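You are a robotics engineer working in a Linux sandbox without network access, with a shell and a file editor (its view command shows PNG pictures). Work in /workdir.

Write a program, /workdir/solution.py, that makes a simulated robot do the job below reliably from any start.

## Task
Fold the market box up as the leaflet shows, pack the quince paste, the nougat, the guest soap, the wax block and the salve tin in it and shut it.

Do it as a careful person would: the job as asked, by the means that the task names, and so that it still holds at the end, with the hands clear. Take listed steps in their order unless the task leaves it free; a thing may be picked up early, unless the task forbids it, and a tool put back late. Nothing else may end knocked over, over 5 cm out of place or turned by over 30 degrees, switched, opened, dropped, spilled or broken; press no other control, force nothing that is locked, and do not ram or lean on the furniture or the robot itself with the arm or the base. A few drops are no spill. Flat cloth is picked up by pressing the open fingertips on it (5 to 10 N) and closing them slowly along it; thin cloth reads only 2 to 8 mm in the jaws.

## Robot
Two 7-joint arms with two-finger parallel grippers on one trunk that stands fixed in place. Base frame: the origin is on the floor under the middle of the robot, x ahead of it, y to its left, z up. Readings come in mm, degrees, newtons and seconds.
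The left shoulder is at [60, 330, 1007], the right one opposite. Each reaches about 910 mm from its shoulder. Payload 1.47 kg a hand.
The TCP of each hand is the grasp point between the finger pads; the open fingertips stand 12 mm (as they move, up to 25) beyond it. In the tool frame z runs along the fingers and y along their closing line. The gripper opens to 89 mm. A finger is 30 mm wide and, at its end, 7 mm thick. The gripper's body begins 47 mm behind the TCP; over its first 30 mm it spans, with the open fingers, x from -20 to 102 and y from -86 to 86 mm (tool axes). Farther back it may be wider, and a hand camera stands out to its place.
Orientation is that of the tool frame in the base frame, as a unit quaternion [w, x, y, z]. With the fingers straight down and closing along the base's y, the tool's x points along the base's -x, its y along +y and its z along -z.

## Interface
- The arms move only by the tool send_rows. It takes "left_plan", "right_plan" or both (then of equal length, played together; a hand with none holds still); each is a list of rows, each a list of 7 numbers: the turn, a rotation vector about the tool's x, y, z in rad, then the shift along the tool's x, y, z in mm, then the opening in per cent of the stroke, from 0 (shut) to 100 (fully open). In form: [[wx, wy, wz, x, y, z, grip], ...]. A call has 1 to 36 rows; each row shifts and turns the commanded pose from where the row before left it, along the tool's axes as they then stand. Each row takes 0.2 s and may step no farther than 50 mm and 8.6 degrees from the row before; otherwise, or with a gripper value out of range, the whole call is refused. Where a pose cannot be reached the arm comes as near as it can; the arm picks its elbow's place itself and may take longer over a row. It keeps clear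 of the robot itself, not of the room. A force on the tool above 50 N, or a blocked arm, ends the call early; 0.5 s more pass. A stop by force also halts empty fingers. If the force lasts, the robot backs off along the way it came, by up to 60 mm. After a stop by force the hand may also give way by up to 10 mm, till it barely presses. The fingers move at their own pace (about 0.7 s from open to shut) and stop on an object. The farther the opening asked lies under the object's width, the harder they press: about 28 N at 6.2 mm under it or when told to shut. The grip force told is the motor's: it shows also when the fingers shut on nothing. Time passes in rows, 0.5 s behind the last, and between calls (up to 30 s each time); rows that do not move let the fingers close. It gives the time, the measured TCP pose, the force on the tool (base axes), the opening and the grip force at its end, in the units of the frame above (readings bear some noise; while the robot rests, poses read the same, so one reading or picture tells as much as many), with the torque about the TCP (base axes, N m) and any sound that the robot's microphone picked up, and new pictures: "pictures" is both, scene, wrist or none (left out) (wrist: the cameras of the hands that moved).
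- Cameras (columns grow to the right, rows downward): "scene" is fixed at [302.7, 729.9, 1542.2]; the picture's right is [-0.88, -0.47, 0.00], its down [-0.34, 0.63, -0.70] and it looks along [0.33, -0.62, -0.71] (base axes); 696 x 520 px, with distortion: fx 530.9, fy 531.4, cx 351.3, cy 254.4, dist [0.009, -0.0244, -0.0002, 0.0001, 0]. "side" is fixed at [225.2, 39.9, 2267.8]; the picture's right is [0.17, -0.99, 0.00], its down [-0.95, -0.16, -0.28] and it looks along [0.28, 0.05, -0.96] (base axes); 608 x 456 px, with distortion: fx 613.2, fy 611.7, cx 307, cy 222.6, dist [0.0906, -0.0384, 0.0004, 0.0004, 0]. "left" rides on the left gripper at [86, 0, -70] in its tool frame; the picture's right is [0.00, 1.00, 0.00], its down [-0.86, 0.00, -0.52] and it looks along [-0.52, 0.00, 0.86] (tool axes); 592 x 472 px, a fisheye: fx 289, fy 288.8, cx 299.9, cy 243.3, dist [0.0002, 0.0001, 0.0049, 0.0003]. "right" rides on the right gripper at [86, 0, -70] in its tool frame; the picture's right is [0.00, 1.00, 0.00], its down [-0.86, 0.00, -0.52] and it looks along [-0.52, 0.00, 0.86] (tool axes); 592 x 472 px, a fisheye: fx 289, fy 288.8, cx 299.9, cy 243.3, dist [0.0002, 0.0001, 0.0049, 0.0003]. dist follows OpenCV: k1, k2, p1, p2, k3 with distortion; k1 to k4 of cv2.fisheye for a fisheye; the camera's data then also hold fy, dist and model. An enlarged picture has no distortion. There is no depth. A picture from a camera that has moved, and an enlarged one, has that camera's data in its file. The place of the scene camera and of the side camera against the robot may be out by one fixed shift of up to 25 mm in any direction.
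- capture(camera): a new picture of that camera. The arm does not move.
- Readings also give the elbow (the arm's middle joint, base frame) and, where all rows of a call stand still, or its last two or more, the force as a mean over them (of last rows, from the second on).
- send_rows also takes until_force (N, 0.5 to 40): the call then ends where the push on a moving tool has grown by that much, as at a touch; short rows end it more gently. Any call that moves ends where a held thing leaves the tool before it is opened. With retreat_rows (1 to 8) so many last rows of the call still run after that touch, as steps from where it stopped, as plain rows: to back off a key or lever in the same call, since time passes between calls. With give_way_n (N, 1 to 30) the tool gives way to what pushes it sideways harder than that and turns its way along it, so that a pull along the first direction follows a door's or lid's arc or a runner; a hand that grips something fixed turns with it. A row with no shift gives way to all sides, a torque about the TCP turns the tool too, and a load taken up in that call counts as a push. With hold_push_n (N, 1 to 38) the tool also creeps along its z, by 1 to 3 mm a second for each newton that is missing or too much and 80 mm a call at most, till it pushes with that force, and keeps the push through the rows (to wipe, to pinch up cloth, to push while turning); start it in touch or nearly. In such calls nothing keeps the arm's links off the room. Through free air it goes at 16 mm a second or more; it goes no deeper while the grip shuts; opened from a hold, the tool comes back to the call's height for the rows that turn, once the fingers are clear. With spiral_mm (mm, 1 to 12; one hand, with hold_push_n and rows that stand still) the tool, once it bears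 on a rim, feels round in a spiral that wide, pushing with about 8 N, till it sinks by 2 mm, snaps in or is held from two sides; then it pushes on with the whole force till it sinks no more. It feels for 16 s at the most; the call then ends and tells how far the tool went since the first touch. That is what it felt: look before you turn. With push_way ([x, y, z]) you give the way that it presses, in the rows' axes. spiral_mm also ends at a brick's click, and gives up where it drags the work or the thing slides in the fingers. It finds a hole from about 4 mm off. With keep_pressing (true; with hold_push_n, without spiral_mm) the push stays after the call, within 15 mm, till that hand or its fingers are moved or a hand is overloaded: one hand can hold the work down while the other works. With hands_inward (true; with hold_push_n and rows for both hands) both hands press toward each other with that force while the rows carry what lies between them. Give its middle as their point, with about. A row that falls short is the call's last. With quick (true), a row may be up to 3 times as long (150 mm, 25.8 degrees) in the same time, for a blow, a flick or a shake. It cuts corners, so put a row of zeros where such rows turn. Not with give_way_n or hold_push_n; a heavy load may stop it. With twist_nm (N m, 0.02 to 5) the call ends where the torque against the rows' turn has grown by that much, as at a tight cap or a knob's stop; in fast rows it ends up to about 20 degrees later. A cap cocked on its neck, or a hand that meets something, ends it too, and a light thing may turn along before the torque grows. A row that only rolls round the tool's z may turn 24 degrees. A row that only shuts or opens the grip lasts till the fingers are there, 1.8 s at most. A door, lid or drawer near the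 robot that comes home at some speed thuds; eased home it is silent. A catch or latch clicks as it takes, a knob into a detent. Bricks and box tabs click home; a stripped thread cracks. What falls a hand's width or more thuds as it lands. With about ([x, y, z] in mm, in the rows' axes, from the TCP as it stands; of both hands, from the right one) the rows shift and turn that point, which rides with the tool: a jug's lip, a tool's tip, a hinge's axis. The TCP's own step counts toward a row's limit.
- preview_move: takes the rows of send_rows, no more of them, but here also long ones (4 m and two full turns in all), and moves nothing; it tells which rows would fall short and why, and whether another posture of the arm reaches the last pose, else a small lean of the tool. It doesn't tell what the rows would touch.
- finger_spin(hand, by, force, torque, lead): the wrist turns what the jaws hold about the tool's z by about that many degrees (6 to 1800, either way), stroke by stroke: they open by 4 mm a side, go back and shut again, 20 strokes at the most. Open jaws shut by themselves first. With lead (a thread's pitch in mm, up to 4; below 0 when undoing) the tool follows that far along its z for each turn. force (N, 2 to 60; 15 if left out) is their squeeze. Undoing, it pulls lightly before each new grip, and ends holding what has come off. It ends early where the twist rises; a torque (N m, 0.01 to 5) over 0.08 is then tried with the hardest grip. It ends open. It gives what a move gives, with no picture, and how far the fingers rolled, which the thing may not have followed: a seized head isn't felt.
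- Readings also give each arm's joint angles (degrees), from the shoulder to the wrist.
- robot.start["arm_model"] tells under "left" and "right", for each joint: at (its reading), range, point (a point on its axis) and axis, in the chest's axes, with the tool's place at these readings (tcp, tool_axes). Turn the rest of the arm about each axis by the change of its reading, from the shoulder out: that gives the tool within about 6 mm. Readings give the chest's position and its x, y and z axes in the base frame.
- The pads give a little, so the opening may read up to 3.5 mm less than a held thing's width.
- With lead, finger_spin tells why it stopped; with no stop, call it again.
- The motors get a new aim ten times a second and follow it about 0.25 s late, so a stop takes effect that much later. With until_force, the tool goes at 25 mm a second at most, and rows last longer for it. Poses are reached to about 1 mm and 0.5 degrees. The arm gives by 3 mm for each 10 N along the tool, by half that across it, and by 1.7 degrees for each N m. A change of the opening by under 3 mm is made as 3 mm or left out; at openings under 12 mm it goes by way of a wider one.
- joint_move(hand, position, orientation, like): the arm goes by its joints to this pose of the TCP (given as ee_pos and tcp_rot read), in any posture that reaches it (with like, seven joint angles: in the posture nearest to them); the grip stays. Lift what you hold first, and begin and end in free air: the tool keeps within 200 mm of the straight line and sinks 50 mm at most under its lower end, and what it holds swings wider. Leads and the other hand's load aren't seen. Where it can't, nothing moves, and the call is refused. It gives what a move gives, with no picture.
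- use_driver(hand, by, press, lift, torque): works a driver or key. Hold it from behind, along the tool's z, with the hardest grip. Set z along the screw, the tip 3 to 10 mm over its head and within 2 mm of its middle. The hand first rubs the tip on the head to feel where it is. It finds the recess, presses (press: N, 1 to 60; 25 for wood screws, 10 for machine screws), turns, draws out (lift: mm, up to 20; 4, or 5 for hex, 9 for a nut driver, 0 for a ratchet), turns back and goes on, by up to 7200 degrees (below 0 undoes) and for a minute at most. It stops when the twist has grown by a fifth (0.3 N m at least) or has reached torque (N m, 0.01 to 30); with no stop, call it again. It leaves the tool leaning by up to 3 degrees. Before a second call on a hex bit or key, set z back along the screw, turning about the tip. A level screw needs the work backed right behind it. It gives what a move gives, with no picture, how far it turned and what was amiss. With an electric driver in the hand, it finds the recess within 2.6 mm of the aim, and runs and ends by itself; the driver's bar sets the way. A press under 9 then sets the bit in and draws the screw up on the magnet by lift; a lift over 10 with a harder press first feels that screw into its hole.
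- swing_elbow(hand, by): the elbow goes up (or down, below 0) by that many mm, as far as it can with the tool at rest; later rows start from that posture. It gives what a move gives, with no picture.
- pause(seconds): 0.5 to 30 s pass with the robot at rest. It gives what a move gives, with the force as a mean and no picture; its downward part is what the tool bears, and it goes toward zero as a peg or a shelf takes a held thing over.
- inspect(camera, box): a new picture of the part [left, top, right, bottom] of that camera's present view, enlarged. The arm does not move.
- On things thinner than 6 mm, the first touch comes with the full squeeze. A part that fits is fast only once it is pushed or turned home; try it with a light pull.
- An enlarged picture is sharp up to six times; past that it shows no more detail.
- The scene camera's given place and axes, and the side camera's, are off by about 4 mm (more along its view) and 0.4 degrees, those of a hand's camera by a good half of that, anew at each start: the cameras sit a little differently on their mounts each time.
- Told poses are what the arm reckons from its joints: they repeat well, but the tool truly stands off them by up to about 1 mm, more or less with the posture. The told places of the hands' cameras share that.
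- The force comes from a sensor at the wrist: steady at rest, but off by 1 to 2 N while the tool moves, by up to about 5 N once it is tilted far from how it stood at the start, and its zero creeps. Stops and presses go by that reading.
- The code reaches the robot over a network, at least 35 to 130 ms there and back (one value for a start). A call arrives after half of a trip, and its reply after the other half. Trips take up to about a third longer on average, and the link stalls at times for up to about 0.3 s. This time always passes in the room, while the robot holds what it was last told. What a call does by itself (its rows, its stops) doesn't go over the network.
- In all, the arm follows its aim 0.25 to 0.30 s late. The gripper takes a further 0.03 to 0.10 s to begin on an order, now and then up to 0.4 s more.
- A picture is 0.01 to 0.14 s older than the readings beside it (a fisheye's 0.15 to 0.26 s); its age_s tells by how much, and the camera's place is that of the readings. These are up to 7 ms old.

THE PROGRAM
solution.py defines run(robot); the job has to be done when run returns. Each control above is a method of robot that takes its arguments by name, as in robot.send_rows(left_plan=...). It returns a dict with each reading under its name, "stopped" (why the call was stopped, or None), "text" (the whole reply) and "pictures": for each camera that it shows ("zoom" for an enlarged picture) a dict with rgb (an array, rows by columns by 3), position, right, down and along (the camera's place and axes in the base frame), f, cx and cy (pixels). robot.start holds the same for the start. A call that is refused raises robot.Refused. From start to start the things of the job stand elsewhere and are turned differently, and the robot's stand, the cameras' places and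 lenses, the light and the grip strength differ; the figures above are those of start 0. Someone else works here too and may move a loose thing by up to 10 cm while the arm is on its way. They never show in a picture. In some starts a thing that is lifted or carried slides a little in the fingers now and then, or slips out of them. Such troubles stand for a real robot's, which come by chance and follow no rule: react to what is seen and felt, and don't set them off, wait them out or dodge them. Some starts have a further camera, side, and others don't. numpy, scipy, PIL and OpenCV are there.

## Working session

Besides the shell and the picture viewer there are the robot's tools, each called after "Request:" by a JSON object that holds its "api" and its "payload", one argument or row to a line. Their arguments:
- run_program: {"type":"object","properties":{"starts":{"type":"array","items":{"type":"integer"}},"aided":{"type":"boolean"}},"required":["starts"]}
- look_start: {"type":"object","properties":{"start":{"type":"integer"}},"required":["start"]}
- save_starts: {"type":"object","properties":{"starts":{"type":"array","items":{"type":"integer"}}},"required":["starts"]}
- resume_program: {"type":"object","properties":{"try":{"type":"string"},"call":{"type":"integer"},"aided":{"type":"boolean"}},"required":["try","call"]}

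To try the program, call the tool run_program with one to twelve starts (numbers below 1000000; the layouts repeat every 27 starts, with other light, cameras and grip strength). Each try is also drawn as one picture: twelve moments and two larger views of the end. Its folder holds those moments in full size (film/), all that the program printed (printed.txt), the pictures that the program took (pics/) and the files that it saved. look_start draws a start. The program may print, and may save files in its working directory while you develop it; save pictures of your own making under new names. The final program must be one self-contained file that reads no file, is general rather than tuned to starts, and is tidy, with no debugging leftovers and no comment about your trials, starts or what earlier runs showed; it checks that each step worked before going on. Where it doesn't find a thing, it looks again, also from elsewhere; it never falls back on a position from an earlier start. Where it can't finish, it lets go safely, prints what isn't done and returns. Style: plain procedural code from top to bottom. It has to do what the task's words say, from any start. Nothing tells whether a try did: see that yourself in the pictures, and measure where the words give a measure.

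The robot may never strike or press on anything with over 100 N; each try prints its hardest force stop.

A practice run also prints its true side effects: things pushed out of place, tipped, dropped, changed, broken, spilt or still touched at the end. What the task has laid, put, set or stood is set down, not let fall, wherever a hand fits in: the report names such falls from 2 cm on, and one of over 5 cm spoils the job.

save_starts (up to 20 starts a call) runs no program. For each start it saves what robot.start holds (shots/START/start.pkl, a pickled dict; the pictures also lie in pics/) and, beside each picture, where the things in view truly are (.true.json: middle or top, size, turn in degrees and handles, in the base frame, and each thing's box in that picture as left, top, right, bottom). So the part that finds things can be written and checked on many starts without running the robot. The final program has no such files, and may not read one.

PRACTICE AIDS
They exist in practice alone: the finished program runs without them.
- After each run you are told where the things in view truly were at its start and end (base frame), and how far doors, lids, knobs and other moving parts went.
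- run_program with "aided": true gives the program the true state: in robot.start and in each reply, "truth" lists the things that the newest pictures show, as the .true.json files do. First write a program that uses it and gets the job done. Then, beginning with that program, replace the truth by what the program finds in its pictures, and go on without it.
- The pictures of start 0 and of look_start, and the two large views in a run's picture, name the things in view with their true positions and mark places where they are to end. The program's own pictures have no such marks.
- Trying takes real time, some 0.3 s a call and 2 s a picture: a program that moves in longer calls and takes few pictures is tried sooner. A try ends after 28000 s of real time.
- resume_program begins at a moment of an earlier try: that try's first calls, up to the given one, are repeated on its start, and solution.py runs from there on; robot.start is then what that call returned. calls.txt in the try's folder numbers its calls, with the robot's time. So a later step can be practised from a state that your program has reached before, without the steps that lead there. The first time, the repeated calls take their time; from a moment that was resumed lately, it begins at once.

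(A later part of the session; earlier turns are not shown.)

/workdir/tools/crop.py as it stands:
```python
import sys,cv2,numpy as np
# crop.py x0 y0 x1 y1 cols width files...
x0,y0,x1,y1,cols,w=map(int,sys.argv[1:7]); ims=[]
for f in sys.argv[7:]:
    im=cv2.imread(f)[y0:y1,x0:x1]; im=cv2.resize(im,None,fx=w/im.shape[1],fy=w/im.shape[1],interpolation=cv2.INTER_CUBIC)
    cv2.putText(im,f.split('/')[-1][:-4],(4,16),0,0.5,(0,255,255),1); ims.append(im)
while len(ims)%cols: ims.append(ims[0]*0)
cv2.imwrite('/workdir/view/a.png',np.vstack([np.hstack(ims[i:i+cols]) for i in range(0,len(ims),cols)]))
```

```bash
cd /workdir; cat src/a_base.py src/c_move.py
```

```text
"""Fold the market box, pack the five goods in it and shut it.

Box frame: origin in the middle of the base on the table, y toward the lid, z up.
Lengths are in mm and angles in degrees. A hand's aim is (TCP, rotation, opening).
"""
import contextlib
import re
import time

import cv2
import numpy as np
from scipy.optimize import least_squares
from scipy.spatial.transform import Rotation

HANDS = ('left', 'right')
SHOULDER = {'left': np.array([60., 330., 1007.]), 'right': np.array([60., -330., 1007.])}
OPEN = 88.8
S = {}


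class Stuck(Exception):
    """A step did not work."""


def give_up(reason):
    raise Stuck(reason)


# ---------------------------------------------------------------- geometry

def vec(*a):
    return np.array(a, float)


def unit(v):
    v = np.asarray(v, float)
    return v / (np.linalg.norm(v, axis=-1, keepdims=True) + 1e-12)


def excess(x):
    return np.maximum(x, 0)


def sind(a):
    return np.sin(np.radians(a))


def cosd(a):
    return np.cos(np.radians(a))


def bearing(v):
    return np.degrees(np.arctan2(v[1], v[0]))


def wrap(a, period=360):
    return (a + period / 2) % period - period / 2


def rot(axis, a):
    return cv2.Rodrigues(unit(axis) * np.radians(a))[0]


def rz(a):
    return rot([0, 0, 1], a)


def frame(z, x):
    z = unit(z)
    x = unit(np.asarray(x, float) - z * (z @ x))
    return np.column_stack([x, np.cross(z, x), z])


def down(a):
    """Fingers straight down, the camera toward the bearing a."""
    return frame([0, 0, -1], [cosd(a), sind(a), 0])


def lean(toward, a):
    """Turn that leans the hand's upper end toward a bearing."""
    return rot([-sind(toward), cosd(toward), 0], a)


def inside(polygon, points):
    """Which of the points lie in the polygon."""
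    x, y = points[..., 0], points[..., 1]
    result = np.zeros(x.shape, bool)
    for (x0, y0), (x1, y1) in zip(polygon, np.roll(polygon, -1, 0)):
        if y0 != y1:
            result ^= ((y0 > y) != (y1 > y)) & (x < x0 + (y - y0) * (x1 - x0) / (y1 - y0))
    return result


def tip_ahead(gap):
    """How far the fingertips stand beyond the TCP."""
    return float(np.interp(gap, [0, 11, 22, 33, 44, 55, 66.7, 78, OPEN],
                           [24.9, 25.6, 25.8, 25.3, 24.2, 22.4, 20, 16.7, 12.5]))


def hand_blocks(gap):
    """The hand as blocks (low corner, high corner) in the tool frame."""
    t, g = tip_ahead(gap), gap / 2
    blocks = [((-26, -53, -170), (26, 53, -46)), ((-57, -25, -122), (0, 25, -82))]
    for s in (-1, 1):
        for y0, y1, z0, z1 in ((g, g + 7, t - 16, t), (g, g + 15, t - 50, t - 14),
                               (g - 8, g + 26, t - 62, t - 44), (10, 53 + .38 * gap, -70, t - 58)):
            blocks.append(((-16, min(s * y0, s * y1), z0), (16, max(s * y0, s * y1), z1)))
    return np.array(blocks, float)


# ---------------------------------------------------------------- the blank

def mirrored(points):
    return [(-x, y) for x, y in points]


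def both_ways(points):
    return points + mirrored(points)[::-1]


def box_panels():
    """name: (parent, a point of the hinge, its axis, the outline as it lies flat)."""
    panels = {
        'base': (None, (0, 0), (1, 0), both_ways([(86.3, -70.7), (86.3, 70.7)])),
        'front': ('base', (0, -70.7), (-1, 0), both_ways([(86, -70.7), (86, -121.1)])),
        'rim': ('front', (0, -121.1), (-1, 0), both_ways([(85, -121.1), (85, -126.8)])),
        'inner': ('rim', (0, -126.8), (-1, 0), both_ways([(84, -126.8), (81, -177.2)])),
        'back': ('base', (0, 70.7), (1, 0), both_ways([(86, 70.7), (86, 121.1)])),
        'lid': ('back', (0, 121.1), (1, 0), both_ways([(82.5, 121.1), (82.5, 253.7)])),
        'flap': ('lid', (0, 253.7), (1, 0), both_ways([(78, 253.7), (66, 296.4)]))}
    for side, s in (('right', 1), ('left', -1)):
        flip = list if s > 0 else mirrored
        panels[side + ' side'] = ('base', (s * 86.3, 0), (0, -s), flip(
            [(86.3, -67.6), (137, -67.6), (137, 67.6), (86.3, 67.6)]))
        panels[side + ' front ear'] = (side + ' side', (0, -67.6), (-1, 0), flip(
            [(89, -67.6), (89, -129), (125.3, -129), (135.3, -109), (135.3, -67.6)]))
        panels[side + ' back ear'] = (side + ' side', (0, 67.6), (1, 0), flip(
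            [(89, 67.6), (89, 124.2), (125.3, 124.2), (135.3, 104.2), (135.3, 67.6)]))
        panels[side + ' wing'] = ('lid', (s * 82, 0), (0, -s), flip(
            [(82, 126.5), (91, 128), (100, 134), (108, 142), (117, 157), (125.5, 174), (125.5, 231), (82, 247.5)]))
    return {name: (*p[:3], np.array(p[3], float)) for name, p in panels.items()}


PANELS = box_panels()


def folded(angles):
    """For each panel the turn and shift that take it from the flat blank to its place in the box frame."""
    places = {}
    for name, (parent, point, axis, _) in PANELS.items():
        R, t = places.get(parent, (np.eye(3), vec(0, 0, .9)))
        Q, p = rot([*axis, 0], angles.get(name, 0)), vec(*point, 0)
        places[name] = (R @ Q, t + R @ (p - Q @ p))
    return places


def on_blank(points):
    return np.any([inside(p[3], points) for p in PANELS.values()], 0)


def panel_edges(name, step=6):
    """Points along a panel's outline, their outward normals, and whether the flat blank ends there."""
    corners = PANELS[name][3]
    points, normals = [], []
    for a, b in zip(corners, np.roll(corners, -1, 0)):
        length = np.linalg.norm(b - a)
        normal = unit([b[1] - a[1], a[0] - b[0]])
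        normal *= np.sign(normal @ (a - corners.mean(0)))
        count = int(length / step)
        points += [a + (b - a) * (i + .5) / count for i in range(count)]
        normals += [normal] * count
    points, normals = np.array(points), np.array(normals)
    free = ~on_blank(points + 2 * normals) & ~on_blank(points + 6 * normals)
    return np.pad(points, ((0, 0), (0, 1))), np.pad(normals, ((0, 0), (0, 1))), free


EDGES = {name: panel_edges(name) for name in PANELS}
RIM = np.vstack([points[free, :2] for points, _, free in EDGES.values()])


def set_box(x, y, yaw):
    S['box'] = vec(x, y, yaw)


def W(p):
    """Box frame to base frame."""
    x, y, yaw = S['box']
    return np.asarray(p, float) @ rz(yaw).T + (x, y, S['table'])


def L(p):
    """Base frame to box frame."""
    x, y, yaw = S['box']
    return (np.asarray(p, float) - (x, y, S['table'])) @ rz(yaw)



# ---------------------------------------------------------------- moving

def call(name, **arguments):
    reply = getattr(S['robot'], name)(**arguments)
    S['reply'] = {**S['reply'], **reply}
    S['clicks'] += ''.join(re.findall(r'heard:.*', reply['text'])).count('click')
    return reply


def gap_of(hand):
    return S['reply'][hand + '_finger_gap']


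def tip_at(p, R, gap=0):
    """Aim that puts the middle between the fingertips at a point of the base frame."""
    return np.asarray(p, float) - R[:, 2] * tip_ahead(gap), R, gap


def tip(p, R, gap=0):
    """The same in the box frame."""
    return tip_at(W(p), rz(S['box'][2]) @ R, gap)


def finger(p, side, R, gap):
    """Aim that puts the tip of the finger on the given side at p."""
    return tip(np.asarray(p, float) - R[:, 1] * np.sign(R[:, 1] @ side) * (gap / 2 + 3.3), R, gap)


def touch(p, normal, R):
    """Aim at which the shut fingers' rounded end touches a face at p."""
    d = -R.T @ normal
    corner = vec(11.5 * np.tanh(8 * d[0]), 6.5 * np.tanh(8 * d[1]), -4)
    return tip(p - R @ (corner + 4 * vec(d[0], 0, d[2]) / max(np.hypot(d[0], d[2]), .3)), R)


def tip_drop(R):
    """How far the lowest corner of the shut fingertips lies under their middle."""
    return 11.5 * abs(R[2, 0]) + 4 * (np.hypot(R[2, 0], R[2, 2]) - abs(R[2, 2])) + 6.5 * abs(R[2, 1])


def here(hand, shift=(0, 0, 0), gap=None):
    """Aim at a shift, in the box's axes, from where the hand is."""
    p, R = pose(hand)
    return p + rz(S['box'][2]) @ shift, R, S['gap'][hand] if gap is None else gap


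def within_reach(hand, p, R, gap):
    """An aim, drawn in toward the shoulder if the arm would be stretched."""
    arm = p - 247 * R[:, 2] - SHOULDER[hand]
    level = np.linalg.norm(arm[:2])
    return p - unit(arm * (1, 1, 0)) * max(0, level - np.sqrt(710 ** 2 - arm[2] ** 2)), R, gap


def raised(hand, height):
    """Aim above the hand, with the fingertips that high over the table."""
    p, R = pose(hand)
    return within_reach(hand, p + (0, 0, max(5, S['table'] + height - p[2] - 25 * R[2, 2])), R, S['gap'][hand])


def turn_between(a, b):
    return Rotation.from_matrix(a[1].T @ b[1]).as_rotvec()


def row(a, b):
    return [float(v) for v in (*turn_between(a, b), *(a[1].T @ (b[0] - a[0])), np.clip(b[2] / OPEN * 100, 0, 100))]


def lay_out(starts, aims, step, turn):
    """Cut the hands' lists of aims into steps of a row each, the hands keeping pace."""
    ways = {hand: [starts[hand]] for hand in aims}
    for i in range(max(map(len, aims.values()))):
        legs = {hand: (ways[hand][-1], aims[hand][min(i, len(aims[hand]) - 1)]) for hand in aims}
        size = max(max(np.linalg.norm(b[0] - a[0]) / step, np.degrees(np.linalg.norm(turn_between(a, b))) / turn)
                   for a, b in legs.values())
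        count = max(1, int(np.ceil(size - 1e-6)))
        for hand, (a, b) in legs.items():
            w = turn_between(a, b)
            ways[hand] += [(a[0] + (b[0] - a[0]) * s, a[1] @ cv2.Rodrigues(w * s)[0], b[2])
                           for s in np.arange(1, count + 1) / count]
    return ways


def go(left=None, right=None, step=45, turn=8.4, rest=0, onward=False, holding=False, short_ok=False, **options):
    """Move through aims. With onward the rows go on from the last aim, not from the pose that a load has bent."""
    aims = {h: a if isinstance(a, list) else [a] for h, a in zip(HANDS, (left, right)) if a is not None}
    aims = {h: a + a[-1:] * (max(map(len, aims.values())) - len(a) + rest) for h, a in aims.items()}
    while True:
        starts = {h: S['aim'][h] if onward and h in S['aim'] else (*pose(h), S['gap'][h]) for h in aims}
        ways = lay_out(starts, aims, step, turn)
        total = len(next(iter(ways.values()))) - 1
        done = min(total, 36)
        reply = call('send_rows', **options,
                     **{h + '_plan': [row(a, b) for a, b in zip(way[:done], way[1:])] for h, way in ways.items()})
        stop, short = reply['stopped'] or '', 'out of reach' in reply['text']
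        if stop:
            done = min(done, int(re.search(r'stopped in row (\d+)|$', reply['text']).group(1) or done))
        for hand, way in ways.items():
            S['gap'][hand], S['aim'][hand] = way[done][2], way[done]
            if stop or short:
                del S['aim'][hand]
        if 'left the tool' in stop and not holding:
            done = min(done, total - 1)
        elif stop and 'as was asked' not in stop and 'left the tool' not in stop:
            raise Stuck(stop)
        elif short and not short_ok:
            raise Stuck(re.search(r'.*out of reach.*', reply['text']).group())
        elif stop or short or done == total:
            return reply
        aims, onward = {h: way[done + 1:] for h, way in ways.items()}, True


def outward(hand, p):
    return bearing(np.asarray(p)[:2] - SHOULDER[hand][:2])


def tilt_and_yaw(hand, aim, twist=0):
    """Split an aim's rotation into a lean and a bearing, taken on the side that the wrist's range allows."""
    p, R = aim[:2]
    axis = np.cross((0, 0, -1), R[:, 2])
    tilt = unit(axis) * np.arctan2(np.linalg.norm(axis), -R[2, 2])
    middle = outward(hand, p - 247 * R[:, 2]) + twist
    return tilt, middle + wrap(bearing(cv2.Rodrigues(-tilt)[0] @ R[:, 0]) - middle)


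def fly(left=None, right=None, speed=2, **options):
    """Move through free air, turning the way round that keeps the last joint off its ends."""
    ways = {}
    for hand, aims in zip(HANDS, (left, right)):
        if aims is None:
            continue
        a = (*pose(hand), S['gap'][hand])
        tilt_a, yaw_a = tilt_and_yaw(hand, a, S['reply'][hand + '_joint angles'][6] * (1 if hand == 'left' else -1))
        ways[hand] = []
        for b in aims if isinstance(aims, list) else [aims]:
            tilt_b, yaw_b = (tilt_a, yaw_a) if np.allclose(a[1], b[1]) else tilt_and_yaw(hand, b)
            angle = np.hypot(yaw_b - yaw_a, np.degrees(np.linalg.norm(tilt_b - tilt_a)))
            count = max(1, int(np.ceil(max(np.linalg.norm(b[0] - a[0]) / 45, angle / 7.5) / speed)))
            for s in np.arange(1, count + 1) / count:
                R = cv2.Rodrigues(tilt_a + (tilt_b - tilt_a) * s)[0] @ down(yaw_a + (yaw_b - yaw_a) * s)
                ways[hand].append((a[0] + (b[0] - a[0]) * s, R, b[2]))
            a, tilt_a, yaw_a = b, tilt_b, yaw_b
    if speed > 1:
        options['quick'] = True
    go(**ways, step=49 * speed, turn=8.5 * speed, **options)
    if any(np.linalg.norm(pose(hand)[0] - way[-1][0]) > 2 for hand, way in ways.items()):
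        call('pause', seconds=.7)


def unwind(*hands):
    """Rows let an elbow wander and may turn a wrist over: bring them back, with the hand upright. For free air."""
    for hand in hands:
        p, R = pose(hand)
        mirror = 1 if hand == 'right' else -1
        toward, yaw = outward(hand, p - 247 * R[:, 2]), tilt_and_yaw(hand, (p, R))[1]
        natural = vec(mirror * toward - 30, 28, 30, 110, 0, 55, mirror * (toward - yaw))
        upright = np.roll(Rotation.from_matrix(down(yaw)).as_quat(), 1).tolist()
        for share in (1, .5, 1, .3, .5, 1):
            joints = vec(*S['reply'][hand + '_joint angles'])
            if abs(joints[2] - 20) < 25 and abs(joints[4]) < 100 and joints[5] > 0:
                break
            with contextlib.suppress(S['robot'].Refused):
                call('joint_move', hand=hand, position=p.tolist(), orientation=upright,
                     like=(joints + share * (natural - joints)).tolist())


def fly_high(height, speed=2, **aims):
    """Rise and move to aims well over the table. An arm whose posture makes it fall short is unwound and sent on."""
    for last in (False, False, True):
        fly(**{hand: [raised(hand, height), aim] for hand, aim in aims.items()}, speed=speed, short_ok=not last)
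        unwind(*aims)
        if all(hand in S['aim'] for hand in aims):
            return


def press_down(hand, force):
    """Press on what lies under the hand, take out the sideways strain, and keep pressing till the hand is moved."""
    way = [float(v) for v in pose(hand)[1].T @ (0, 0, -1)]
    free = vec(*S['reply'][hand + '_force'])
    go(**{hand: here(hand)}, rest=2, hold_push_n=force, keep_pressing=True, push_way=way)
    p, R, gap = here(hand)
    strain = (S['reply'][hand + '_force'] - free) * (1, 1, 0)
    go(**{hand: (p + strain / 4, R, gap)}, rest=1, hold_push_n=force, keep_pressing=True, push_way=way)
    del S['aim'][hand]


def parked(hand):
    """The way to where a hand waits, beside the work."""
    return [raised(hand, 150), tip_at((430, SHOULDER[hand][1] * 1.1, S['table'] + 240), down(0))]


def look(*hands):
    """Views from the hands' cameras, once these have come to rest."""
    time.sleep(.3)
    views = []
    for hand in hands:
        call('capture', camera=hand)
        views.append(make_view(hand, S['reply']))
    return views


def locate(views, *hinges):
    """Fit the box and the named hinges to views; nothing is changed where they don't show it about as expected.

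    Fewer edges have to be found where even a wide search leads back to the expected place.
    """
    before = S['box'], S['angles']
    for reaches, enough in (((8, 4, 2.5, 2), .6), ((24, 16, 12, 8, 4, 2.5, 2), .5)):
        S['angles'] = dict(before[1])
        share = fit_box(views, PANELS, hinges, reaches)
        if share > .6 or share > enough and np.abs((S['box'] - before[0]) * (1, 1, 2)).max() < 5:
            return True
        S['box'], S['angles'] = before
    return False


def from_above(*hands, height=250):
    """Views from well above the box."""
    middle = W((0, 80 * abs(sind(S['box'][2])), height))
    fly_high(170, **{h: within_reach(h, *tip_at(middle + (0, 100 * s, 0), down(60 * s), S['gap'][h]))
                     for h, s in zip(HANDS, (1, -1)) if h in hands})
    return look(*hands)


def overview(*hands):
    """Find the box from above, even if it has been moved. Gives the views."""
    for height in (250, 310):
        views = from_above(*hands, height=height)
        before = S['box']
        if locate(views) or search_box(views) > .55:
            return views
        S['box'] = before
    raise Stuck('the box is not to be seen')


def bent(views, hinge, angle, leeway):
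    """Whether the views show the box with a hinge standing at about this angle."""
    S['angles'][hinge] = angle
    found = locate(views)
    seen = scan_hinge(views, hinge)
    if abs(seen - angle) > leeway:
        S['angles'][hinge] = seen
    return found and abs(seen - angle) <= leeway


def holds(hand):
    return S['gap'][hand] == 0 and gap_of(hand) > 1


def let_go(hand):
    """Open the hand if it grips something, and lift it over the walls."""
    if holds(hand):
        go(**{hand: here(hand, gap=min(gap_of(hand) + 30, OPEN))}, rest=1)
        if hand + ' side' in S['angles'] and S['angles'].get('inner', 0) < 80:
            S['angles'][hand + ' side'] = 70
    go(**{hand: raised(hand, 72)})


def put_down(hand):
    """Lower a good that the hand may be carrying till it bears, and ease the fingers."""
    if holds(hand) and gap_of(hand) > 25:
        p, R = pose(hand)
        go(**{hand: (vec(p[0], p[1], S['table'] + 26), R, 0)}, step=5, until_force=3, holding=True, short_ok=True)
    go(**{hand: here(hand, gap=min(gap_of(hand) + 14, OPEN))}, rest=2, short_ok=True)


def persist(what, attempt, *arguments):
    """Repeat an attempt till its own check shows that it has worked, looking afresh before each repeat."""
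    for turn in range(3):
        try:
            if turn:
                let_go('right')
                let_go('left')
                overview(*HANDS)
            if attempt(*arguments):
                return
        except Stuck as trouble:
            print('A try was broken off: %s.' % trouble)
    raise Stuck(what)
```

```bash
cd /workdir; P=runs/089_start240/pics; python3 tools/crop.py 0 0 592 472 3 1500 $P/351_right.png $P/357_right.png $P/363_left.png $P/364_right.png $P/369_left.png $P/370_right.png
```

```text
(no output)
```

View /workdir/view/a.png

```text
read_image /workdir/view/a.png failed: ret.returncode=1, ret.stderr=b'convert: the picture is 4500x2392 pixels; each side may be at most 4096\n'
```

```bash
cd /workdir; cat src/b_see.py
```

```text
# ---------------------------------------------------------------- cameras

def camera(view, errors=None):
    """Place and axes (right, down, along as columns) of a view, less the error of the camera's mount."""
    e = (S['mount'] if errors is None else errors)[view['hand']]
    return view['position'] + view['axes'] @ e[:3], view['axes'] @ cv2.Rodrigues(np.radians(e[3:]))[0]


def pixels(view, local):
    """Fisheye projection of points given in the camera's axes."""
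    x, y, z = np.moveaxis(local, -1, 0)
    r = np.hypot(x, y) + 1e-9
    t = np.arctan2(r, z)
    t = t * np.polyval([*view['dist'][::-1], 1], np.minimum(t, 1.5) ** 2) / r
    return np.stack([view['cx'] + view['f'] * x * t, view['cy'] + view['fy'] * y * t], -1)


def project(view, points, errors=None):
    position, axes = camera(view, errors)
    return pixels(view, (points - position) @ axes)


def sample(image, uv):
    flat = uv.reshape(-1, uv.shape[-2], 2).astype(np.float32)
    values = cv2.remap(image, flat[..., 0], flat[..., 1], cv2.INTER_LINEAR)
    return values.reshape(uv.shape[:-1] + image.shape[2:])


def pose(hand, reply=None):
    reply = reply or S['reply']
    w, x, y, z = reply[hand + '_tcp_rot']
    return vec(*reply[hand + '_ee_pos']), Rotation.from_quat([x, y, z, w]).as_matrix()


def other(hand):
    return HANDS[hand == 'left']


def make_view(hand, reply):
    """A hand camera's picture, with what the robot itself hides in it."""
    view = dict(reply['pictures'][hand], hand=hand)
    view['position'] = vec(*view['position'])
    view['axes'] = np.column_stack([view['right'], view['down'], view['along']])
    view['log'] = np.log(view['rgb'].astype(np.float32) + 4)
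    height, width = view['rgb'].shape[:2]
    clear = np.zeros((height, width), np.uint8)
    cv2.circle(clear, (int(view['cx']), int(view['cy'])), int(view['f'] * 1.0), 1, -1)
    p, R = pose(hand, reply)
    steps = np.stack(np.meshgrid(*[np.linspace(0, 1, 5)] * 3), -1).reshape(-1, 3)
    for low, high in hand_blocks(reply[hand + '_finger_gap']):
        local = ((low - 1.5 + steps * (high - low + 3)) @ R.T + p - view['position']) @ view['axes']
        cv2.fillConvexPoly(clear, cv2.convexHull(pixels(view, local).astype(np.int32)), 0)
    clear[:3] = clear[-3:] = 0
    view['clear'] = clear
    p, R = pose(other(hand), reply)
    gap = reply[other(hand) + '_finger_gap']
    wrist, elbow = p - 247 * R[:, 2], vec(*reply[other(hand) + '_elbow'])
    view['arm'] = [(p + R @ (0, s * y, z), r) for s in (-1, 1)
                   for y, z, r in ((gap / 2 + 3, 12, 20), (gap / 2 + 7, -12, 24), (gap / 2 + 15, -40, 40))]
    view['arm'] += [(p + R @ (0, 0, -z), 62) for z in (90, 130, 170, 210)] + [(p + R @ (90, 0, -85), 35)]
    view['arm'] += [(wrist + (elbow - wrist) * s, 75) for s in np.linspace(0, 1, 7)]
    return view


def visible(view, points):
    """Which points are in the picture and not behind the robot."""
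    seen = sample(view['clear'].astype(np.float32), project(view, points)) > .99
    rays = points - view['position']
    length = np.linalg.norm(rays, axis=-1)
    for centre, radius in view['arm']:
        along = np.clip(rays @ (centre - view['position']) / length ** 2, 0, 1)
        seen &= np.linalg.norm(along[..., None] * rays + view['position'] - centre, axis=-1) > radius
    return seen


def grid(x0, x1, y0, y1, step, height=0):
    """Points of a level plane; rows run along x and columns along y."""
    x, y = np.meshgrid(np.arange(x0, x1, step), np.arange(y0, y1, step), indexing='ij')
    return np.stack([x, y, np.full(x.shape, S['table'] + height)], -1).astype(float)


def tones(view, points):
    """Brightness, redness and yellowness at points, as logarithms against the table's wood."""
    if 'wood' not in view:
        near = edge_x(0) + 20 if 'edge' in S else 540
        spots = grid(near, 1000, -450, 550, 12)
        bare = room(spots) > 5 if 'room' in S else spots[..., 0] < near + 260
        values = sample(view['log'], project(view, spots))[visible(view, spots) & bare]
        if len(values) < 30:
            raise Stuck('the table is not in view')
        low, high = np.percentile(values[:, 1], [15, 50])
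        view['wood'] = np.median(values[(values[:, 1] >= low) & (values[:, 1] <= high)], 0)
    r, g, b = np.moveaxis(sample(view['log'], project(view, points)) - view['wood'], -1, 0)
    return np.stack([g, r - g, g - b], -1)


def plan_view(views, points):
    """The views' tones merged at the points, the nearer camera counting more, and where any view saw."""
    total, weight = 0, 0
    for view in views:
        w = visible(view, points) * (400 / np.linalg.norm(points - view['position'], axis=-1)) ** 8
        total, weight = total + w[..., None] * tones(view, points), weight + w
    return total / (weight[..., None] + 1e-12), weight > 0


# ---------------------------------------------------------------- finding the box

def model_edges(view, angles, names):
    """The named panels' edge points that the view sees, as {name: (flat points, flat normals)}."""
    places = folded(angles)
    eye = L(view['position'])
    chosen = {}
    for name in names:
        R, t = places[name]
        points, normals, free = EDGES[name]
        children = [n for n in PANELS if PANELS[n][0] == name] + [name] * (name != 'base')
        for child in children:
            _, point, axis, _ = PANELS[child]
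            on_hinge = abs((points[:, :2] - point) @ (axis[1], -axis[0])) < 1
            free = free | on_hinge & (abs(angles.get(child, 0)) > 40)
        if abs((R @ (0, 0, 1))[2]) < .9:
            free = free | ~on_blank(points[:, :2] + 1.5 * normals[:, :2])
        facing = unit(eye - points @ R.T - t) @ R[:, 2]
        points = points + np.outer(np.sign(facing), (0, 0, .9))
        placed = points @ R.T + t
        seen = free & visible(view, W(placed))
        for cover, (Q, u) in places.items():
            if cover != name:
                a, b = (eye - u) @ Q, (placed - u) @ Q
                crossing = a[2] / (a[2] - b[:, 2] + 1e-9)
                hit = (crossing > 0) & (crossing < 1) & (abs(b[:, 2]) > 1.5)
                seen &= ~(hit & inside(PANELS[cover][3], a + crossing[:, None] * (b - a)))
        if seen.any():
            chosen[name] = (points[seen], normals[seen])
    return chosen


def place_edges(chosen, angles, box, table):
    """Base-frame points and normals of chosen edges."""
    places = folded(angles)
    points = np.vstack([p @ places[n][0].T + places[n][1] for n, (p, _) in chosen.items()])
    normals = np.vstack([v @ places[n][0].T for n, (_, v) in chosen.items()])
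    tangents = np.vstack([np.cross(v, (0, 0, 1)) @ places[n][0].T for n, (_, v) in chosen.items()])
    R = rz(box[2])
    return points @ R.T + (box[0], box[1], table), normals @ R.T, tangents @ R.T


def across(view, points, normals, tangents):
    """Picture places of edge points and the picture directions that lead across the edge, off the card."""
    uv = project(view, points)
    way = unit(project(view, points + tangents) - uv)[:, ::-1] * (1, -1)
    return uv, way * np.where(((project(view, points + normals) - uv) * way).sum(1) < 0, -1, 1)[:, None]


def edge_steps(view, uv, way, reach):
    """Offsets along each way, and how steeply the brightness falls there."""
    offsets = np.arange(-reach - 2, reach + 2.1, .5)
    line = uv[:, None] + offsets[:, None] * way[:, None]
    aside = way[:, None, ::-1] * (1, -1)
    green = view['rgb'][..., 1].astype(np.float32)
    profile = sum(sample(green, line + k * aside) for k in (-1.2, 0, 1.2)) / 3 + 8
    fall = (profile[:, 2:-6] + profile[:, 3:-5] - profile[:, 5:-3] - profile[:, 6:-2])
    return offsets[4:-4], fall / (profile[:, :-8] + profile[:, 8:])


def fit_box(views, names, hinges=(), reaches=(8, 4, 2.5, 2), calibrate=False):
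    """Move the box's model, with the named hinges, onto the edges in the views. Gives the share that is found."""
    angles = S['angles']
    prior = np.r_[S['box'], 0, [angles.get(h, 0) for h in hinges]]
    spread = np.r_[30, 30, 15, .5, [12] * len(hinges)]
    now = prior.copy()
    if calibrate:
        now = np.r_[now, S['table'], S['mount']['left'], S['mount']['right']]
        prior = np.r_[prior, S['table'], np.zeros(12)]
        spread = np.r_[spread, S['table doubt'], ([2] * 3 + [.25] * 3) * 2]

    def unpack(v):
        bent = dict(angles, **dict(zip(hinges, v[4:])))
        if calibrate:
            return v[:3], bent, v[-13], {'left': v[-12:-6], 'right': v[-6:]}
        return v[:3], bent, S['table'], S['mount']

    def misses(v):
        box, bent, table, mount = unpack(v)
        parts = [((project(view, place_edges(chosen, bent, box, table)[0], mount) - target) * way).sum(1) + v[3]
                 for view, chosen, target, way, *_ in matches]
        return np.concatenate(parts)

    def residuals(v):
        return np.r_[misses(v) * weights, (v - prior) / spread * 1.5]

    share = 0
    for reach in reaches:
        matches = []
        for view in views:
            chosen = model_edges(view, angles, names)
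            if chosen:
                edges = place_edges(chosen, angles, S['box'], S['table'])
                uv, way = across(view, *edges)
                offsets, fall = edge_steps(view, uv, way, reach)
                flat = edges[0][:, 2] < S['table'] + 3
                fall = np.where(flat[:, None], fall, np.maximum(fall, -.7 * fall))
                best = (np.minimum(fall, .2) + .1 * fall - .06 * (offsets / reach) ** 2).argmax(1)
                near = np.maximum(fall, 0) ** 4 * (abs(offsets - offsets[best, None]) < 1.3) + 1e-12
                shift = (near * offsets).sum(1) / near.sum(1)
                strength = np.clip((fall[np.arange(len(best)), best] - .03) / .07, 0, 1)
                near = np.maximum(view['f'] * 1.4 / np.linalg.norm(edges[0] - view['position'], axis=1), 1.2)
                matches.append((view, chosen, uv + way * shift[:, None], way, strength, near))
        if sum(len(m[2]) for m in matches) < 20:
            return 0
        strength = np.concatenate([m[4] for m in matches])
        for scale in (reach, reach / 2, max(.5, reach / 4)):
            weights = strength / np.sqrt(1 + (misses(now) / scale) ** 2)
            now = least_squares(residuals, now, method='lm', x_scale=spread, max_nfev=3 * len(now) + 4).x
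        S['box'], bent, S['table'], S['mount'] = unpack(now)
        angles.update(bent)
        share = np.mean((abs(misses(now)) < np.concatenate([m[5] for m in matches])) & (strength > .3))
    return share


def carried_by(hinge):
    """A panel and all the panels that turn with it."""
    names = [hinge]
    for name, (parent, *_) in PANELS.items():
        names += [name] * (parent in names)
    return names


def scan_hinge(views, hinge):
    """The angle, out of all that a hinge may have, at which the views best show the edges that turn with it."""
    scores = []
    for a in range(0, 121, 2):
        angles, found = dict(S['angles'], **{hinge: a}), [[]]
        for view in views:
            chosen = model_edges(view, angles, carried_by(hinge))
            if chosen:
                _, fall = edge_steps(view, *across(view, *place_edges(chosen, angles, S['box'], S['table'])), 3)
                found.append(np.clip((np.maximum(fall, -.7 * fall).max(1) - .03) / .1, 0, 1))
        found = np.concatenate(found)
        scores.append(((found - .35).sum() / np.sqrt(len(found) + 10), a))
    return max(scores)[1]


def search_box(views):
    """Search around the box's last place for where its outline stands out light from the table."""
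    shifts = np.stack(np.meshgrid(*[np.arange(-126, 127, 6.)] * 2, [0]), -1).reshape(-1, 1, 3)
    chosen = [model_edges(view, S['angles'], PANELS) for view in views]
    found = []
    for turn in range(-30, 31, 3):
        score = np.zeros(len(shifts))
        for view, edges in zip(views, chosen):
            if edges:
                turned = S['box'] + (0, 0, turn)
                points, normals, _ = (v[::3] for v in place_edges(edges, S['angles'], turned, S['table']))
                light = np.where(view['clear'], cv2.GaussianBlur(view['log'][..., 1], (0, 0), 2), np.nan)
                light = np.pad(light[:-1, :-1].astype(np.float32), ((0, 1), (0, 1)), constant_values=np.nan)
                inner, outer = (sample(light, project(view, points + s * normals + shifts)) for s in (-5, 5))
                score += np.clip(np.nan_to_num(inner - outer) * (outer > 0), -.4, .4).sum(1)
        found.append((score.max(), *shifts[score.argmax(), 0, :2], turn))
    S['box'] = S['box'] + max(found)[1:]
    return fit_box(views, PANELS, reaches=(12, 8, 4, 2.5, 2))


def find_blank(views):
    """Search the whole table for the flat blank. Gives the share of its outline that is found."""
    step = 5
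    points = grid(200, 1050, -600, 700, step)
    tone, seen = plan_view(views, points)
    card = (seen * np.clip(np.minimum((tone[..., 0] - .35) / .15, (.01 - tone[..., 1]) / .04), -1, 1))
    around = np.stack(np.meshgrid(*[np.arange(-70, 71) * step] * 2, indexing='ij'), -1)
    found = []
    for yaw in range(0, 360, 4):
        shape = on_blank(around @ rz(yaw)[:2, :2]).astype(np.uint8)
        stencil = 2.6 * shape - 1.6 * cv2.dilate(shape, np.ones((11, 11), np.uint8))
        score = cv2.filter2D(card, -1, stencil, borderType=cv2.BORDER_CONSTANT)
        at = np.unravel_index(score.argmax(), score.shape)
        found.append((score[at], *points[at][:2], wrap(yaw)))
    first = max(found)
    second = max(f for f in found if abs(wrap(f[3] - first[3])) > 90)
    fits = []
    for _, *box in (first, second):
        set_box(*box)
        fits.append((fit_box(views, PANELS, reaches=(10, 5, 3)), *S['box']))
    set_box(*max(fits)[1:])
    return fit_box(views, PANELS, reaches=(3, 2), calibrate=True)


# ---------------------------------------------------------------- the table

def edge_x(y):
    """Where the table's near edge lies."""
    return S['edge'][0] + S['edge'][1] * y


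def find_edge(views):
    """Find the table's near edge, where the redder floor gives way to the wood. Gives how clear it is."""
    step = 2
    points = grid(250, 640, -330, 450, step)
    local = L(points)[..., :2]
    card = cv2.dilate(on_blank(local).astype(np.uint8), np.ones((9, 9), np.uint8)) > 0
    total = np.zeros(points.shape[:2], np.float32)
    for view in views:
        tone = tones(view, points)
        good = visible(view, points) & ~card & (points[..., 0] < view['position'][0] + 10)
        floor = np.clip(np.hypot(tone[..., 1], tone[..., 2]) / .09, 0, 1).astype(np.float32)
        change = cv2.filter2D(floor, -1, np.repeat([[1.], [-1.]], 10, 0) / 10)
        total += change * cv2.erode(good.astype(np.uint8), np.ones((21, 1), np.uint8))
    rows, columns = np.indices(total.shape).astype(np.float32)
    lines = []
    for slope in np.arange(-.25, .25, .004):
        score = cv2.remap(total, columns, rows + np.float32(slope * points[..., 1] / step), cv2.INTER_LINEAR).mean(1)
        lines.append((score.max(), points[score.argmax(), 0, 0] - step / 2, slope))
    score, *S['edge'] = max(lines)
    return score


def map_table(views):
    """How far each spot of the table is from anything that is not bare wood, the box or one of the goods."""
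    points = grid(200, 1100, -700, 800, 4)
    free = np.zeros(points.shape[:2], bool)
    for view in views:
        tone = tones(view, points)
        free |= visible(view, points) & (tone[..., 0] < .45) & (np.hypot(tone[..., 1], tone[..., 2]) < .075)
    free |= cv2.dilate(on_blank(L(points)[..., :2]).astype(np.uint8), np.ones((5, 5), np.uint8)) > 0
    for x, y, _ in S['goods'].values():
        free |= np.hypot(points[..., 0] - x, points[..., 1] - y) < 48
    free = cv2.medianBlur(free.astype(np.uint8), 7)
    free[points[..., 0] < edge_x(points[..., 1]) + 15] = 1
    _, parts, stats, _ = cv2.connectedComponentsWithStats(1 - free)
    free[stats[parts, cv2.CC_STAT_AREA] < 150] = 1
    S['room'] = 4 * (cv2.distanceTransform(free, cv2.DIST_L2, 5) - cv2.distanceTransform(1 - free, cv2.DIST_L2, 5))


def room(points):
    """Distance from the leaflet, the wall and the table's ends."""
    cells = np.round((np.asarray(points)[..., :2] - (200, -700)) / 4).astype(int)
    cells = np.clip(cells, 0, np.array(S['room'].shape) - 1)
    return S['room'][cells[..., 0], cells[..., 1]]


# ---------------------------------------------------------------- the goods

def block(length, width):
    return vec(length / 2, width / 2) * [(1, 1), (-1, 1), (-1, -1), (1, -1)]


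def regular(corners, radius):
    a = np.arange(corners) * 360 / corners
    return radius * np.column_stack([cosd(a), sind(a)])


HEIGHT = 20
# A good's outline and the turn that repeats it; the outline, hue and least depth of its coloured face, and how far
# down the colour goes; the ways to grip it as (bearing of the closing line, width), the first of them for packing;
# its place in the box.
GOODS = {
    'quince paste': dict(outline=block(70, 36), repeat=180, face=block(70, 36), hue=(10, 48), depth=.3, skirt=20,
                         grips=((90, 36), (0, 70)), slot=(39, -27)),
    'nougat': dict(outline=block(70, 34), repeat=180, face=block(70, 34), hue=(130, 195), depth=.24, skirt=20,
                   grips=((90, 34), (0, 70)), slot=(-39, -27)),
    'wax block': dict(outline=regular(6, 24), repeat=60, face=regular(6, 24), hue=(60, 110), depth=.3, skirt=20,
                      grips=((0, 42),), slot=(-52, 25)),
    'salve tin': dict(outline=regular(24, 23), repeat=15, face=regular(24, 23), hue=(335, 368), depth=.42, skirt=7,
                      grips=((0, 46),), slot=(52, 25)),
    'guest soap': dict(outline=block(56, 40), repeat=180, face=block(40, 28), hue=(205, 250), depth=.26, skirt=0,
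                       grips=((0, 56), (90, 40)), slot=(0, 30))}


def colour_mask(name, tone):
    hue = np.degrees(np.arctan2(tone[..., 2], tone[..., 1]))
    low, high = GOODS[name]['hue']
    mask = ((hue - low) % 360 < high - low) & (np.hypot(tone[..., 1], tone[..., 2]) > GOODS[name]['depth'])
    return mask & (tone[..., 0] > (-.4 if name == 'guest soap' else -1.4))


def outside_silhouette(outline, skirt, points, place, eye):
    """How far points of the level of its top lie outside a good's silhouette; eye is relative to that level."""
    top = outline @ rz(place[2])[:2, :2].T + place[:2]
    foot = eye[:2] + (top - eye[:2]) * eye[2] / (eye[2] + skirt)
    sides = np.roll(top, -1, 0) - top
    normals = unit(np.vstack([sides, eye[:2] - place[:2], place[:2] - eye[:2]]))[:, ::-1] * (1, -1)
    return (points @ normals.T - (np.vstack([top, foot]) @ normals.T).max(0)).max(1)


def spot_good(name, view, points):
    """The best match for a good in a plan view: (misfit, [x, y, yaw]), or None."""
    good, step = GOODS[name], points[1, 0, 0] - points[0, 0, 0]
    tone, seen = tones(view, points), visible(view, points) & (points[..., 0] > edge_x(points[..., 1]) - 20)
    mask = (colour_mask(name, tone) & seen).astype(np.uint8)
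    mask = cv2.morphologyEx(mask, cv2.MORPH_OPEN, np.ones((2, 2), np.uint8), anchor=(0, 0), borderValue=0)
    mask = np.pad(mask[:-1, :-1], ((1, 0), (1, 0)))
    _, parts = cv2.connectedComponents(cv2.dilate(mask, np.ones((int(8 / step) | 1,) * 2, np.uint8)))
    sure = cv2.erode(seen.astype(np.uint8), np.ones((5, 5), np.uint8), borderValue=0)
    area = cv2.contourArea(good['face'].astype(np.float32))
    eye = view['position'] - (0, 0, points[0, 0, 2])

    def outside(place):
        return outside_silhouette(good['face'], good['skirt'], rim, place, eye)

    matches = []
    for part in np.flatnonzero(np.bincount((parts * mask).ravel())[1:] * step ** 2 > .2 * area) + 1:
        hull = cv2.convexHull(cv2.findNonZero((parts == part) * mask))
        filled = cv2.fillConvexPoly(np.zeros_like(mask), hull, 1)
        border = (filled > cv2.erode(filled, np.ones((3, 3), np.uint8))) & (mask > 0)
        rim = points[border & (sure > 0)][:, :2]
        around = cv2.dilate(filled, np.ones((5, 5), np.uint8)) > filled
        on_white = np.median(tone[around][:, 0]) > max(.15, np.median(tone[filled > 0][:, 0]) + .06)
        sized = .45 < cv2.contourArea(hull) * step ** 2 / area < 2.4 and len(rim) * step > 60
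        if sized and (on_white or name != 'guest soap'):
            middle = points[filled > 0][:, :2].mean(0)
            start = min((vec(*middle, a) for a in range(0, good['repeat'], 15)), key=lambda v: np.std(outside(v)))
            fit = least_squares(lambda v: np.r_[outside(v) - v[3], .1 * len(rim) ** .5 * v[3]],
                                np.r_[start, 0], loss='soft_l1', max_nfev=25)
            misfit = np.mean(abs(fit.fun)) + .4 * abs(fit.x[3]) + 3 * (1 - len(rim) / border.sum())
            matches.append((misfit, fit.x[:3]))
    return min(matches, key=lambda m: m[0], default=None)


def find_goods(views, names, points):
    """Look for goods within a plan grid at the level of their tops. Gives {name: [x, y, yaw]}."""
    found = {}
    for view in views:
        for name in names:
            match = spot_good(name, view, points)
            if match and match[0] < 3.5:
                misfit = match[0] + np.linalg.norm(match[1][:2] - view['position'][:2]) / 300
                found[name] = min(found.get(name, (np.inf,)), (misfit, match[1]), key=lambda m: m[0])
    return {name: place for name, (_, place) in found.items()}
```

```bash
cd /workdir; P=runs/089_start240/pics; python3 tools/crop.py 0 0 592 472 3 590 $P/351_right.png $P/357_right.png $P/363_left.png $P/364_right.png $P/369_left.png $P/370_right.png
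```

```text
(no output)
```

View /workdir/view/a.png

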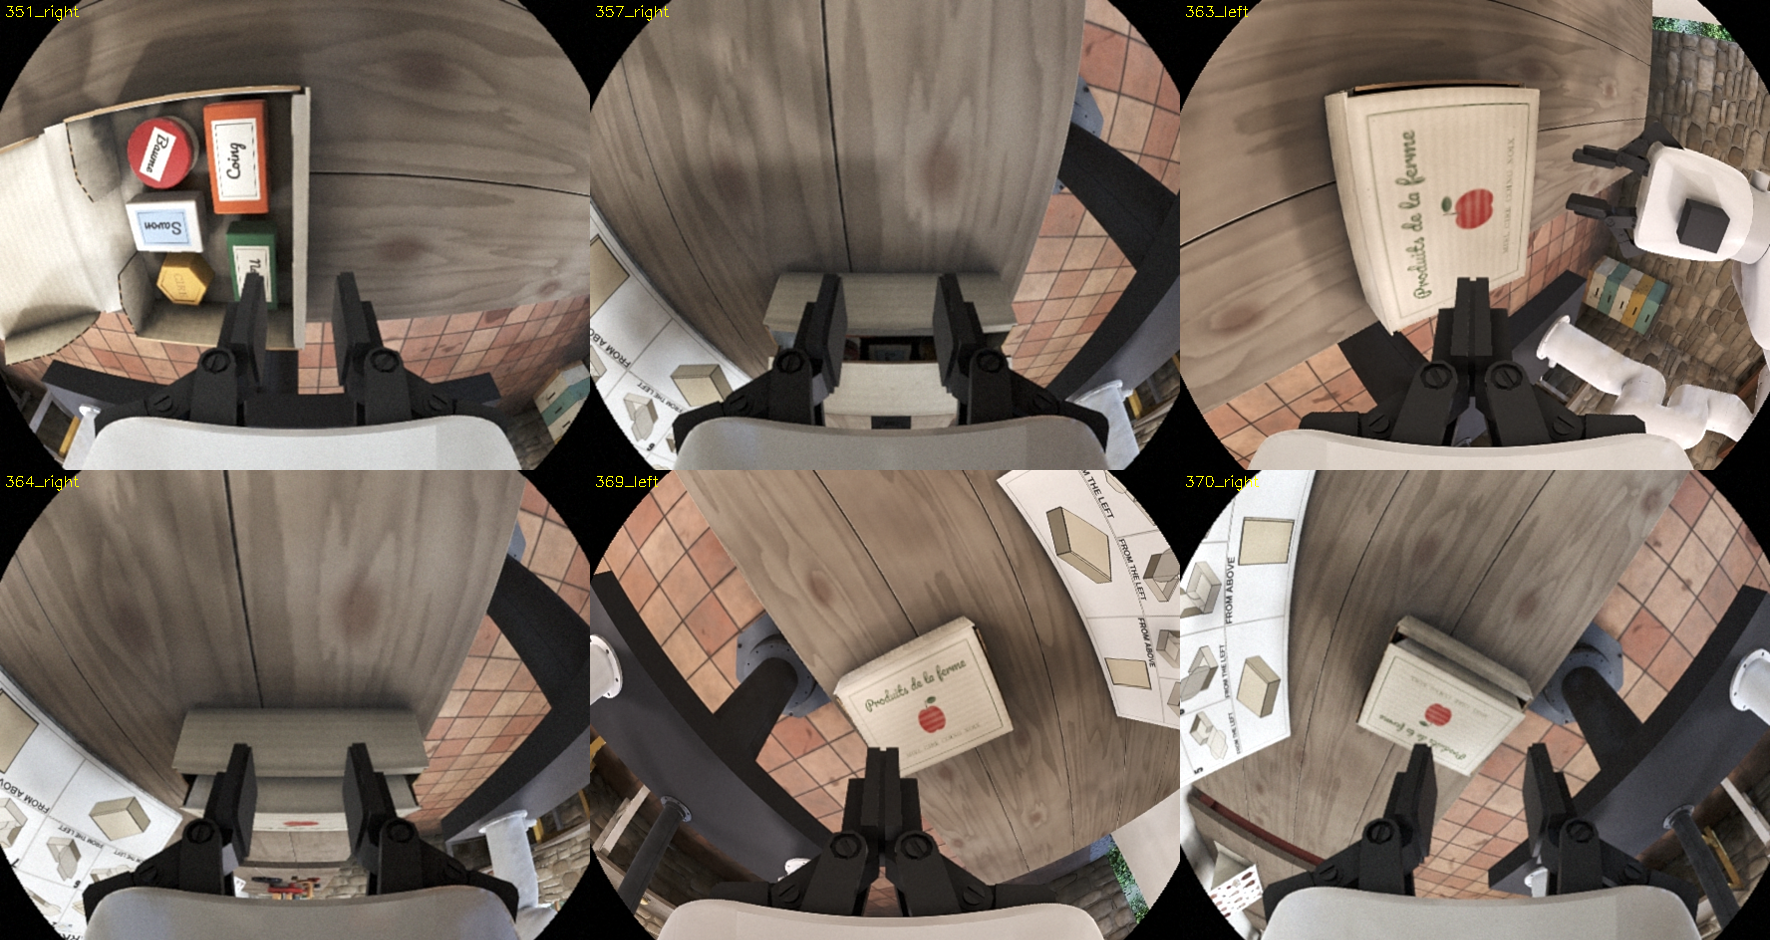

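```bash
cd /workdir; cat dev/exp_tabs.py; cat tools/build.sh; ls dev; cat dev/z_dev.py 2>/dev/null | head -150
```

```text
def exp():
    S['aim'] = {}; S['gap'] = {h: gap_of(h) for h in HANDS}; S['gap']['right'] = 0; S['clicks'] = 0
    S['angles'] = {'front': 48, 'rim': 50, 'inner': 58, 'right side': 73, 'left side': 70, **{name: 90 for name in PANELS if 'ear' in name}}
    call('capture', camera='scene'); t = _D['T']['market box']; set_box(*t['centre'][:2], t['yaw']); T('start')
    overview(*HANDS)
    g = go
    def go2(*a, **k):
        r = g(*a, **k)
        if _sys._getframe(1).f_code.co_name in ('front_over', 'raise_front'): T()
        return r
    globals()['go'] = go2
    print('result', lock_front())
#!/bin/bash
# build.sh [dev settings] [experiment file]  (no argument: final program)
cd /workdir; cat src/[a-e]_*.py > solution.py
if [ -n "$1" ]; then cat dev/shim.py $2 >> solution.py; printf "SCENE=CHEAT=False; LAST=99; FROM=''; EXP=None\n$1\n" >> solution.py; fi
python3 -m py_compile solution.py && rm -rf __pycache__
e1.py
e2.py
e3.py
e4.py
e_fold_curled.py
exp_plan.py
exp_tabs.py
lib0.py
lib1.py
lib2.py
m.py
s1.py
s2.py
s3.py
shim.py
sol_059_dev.py
x1.py
x2.py
x3.py
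x4.py
x5.py
```

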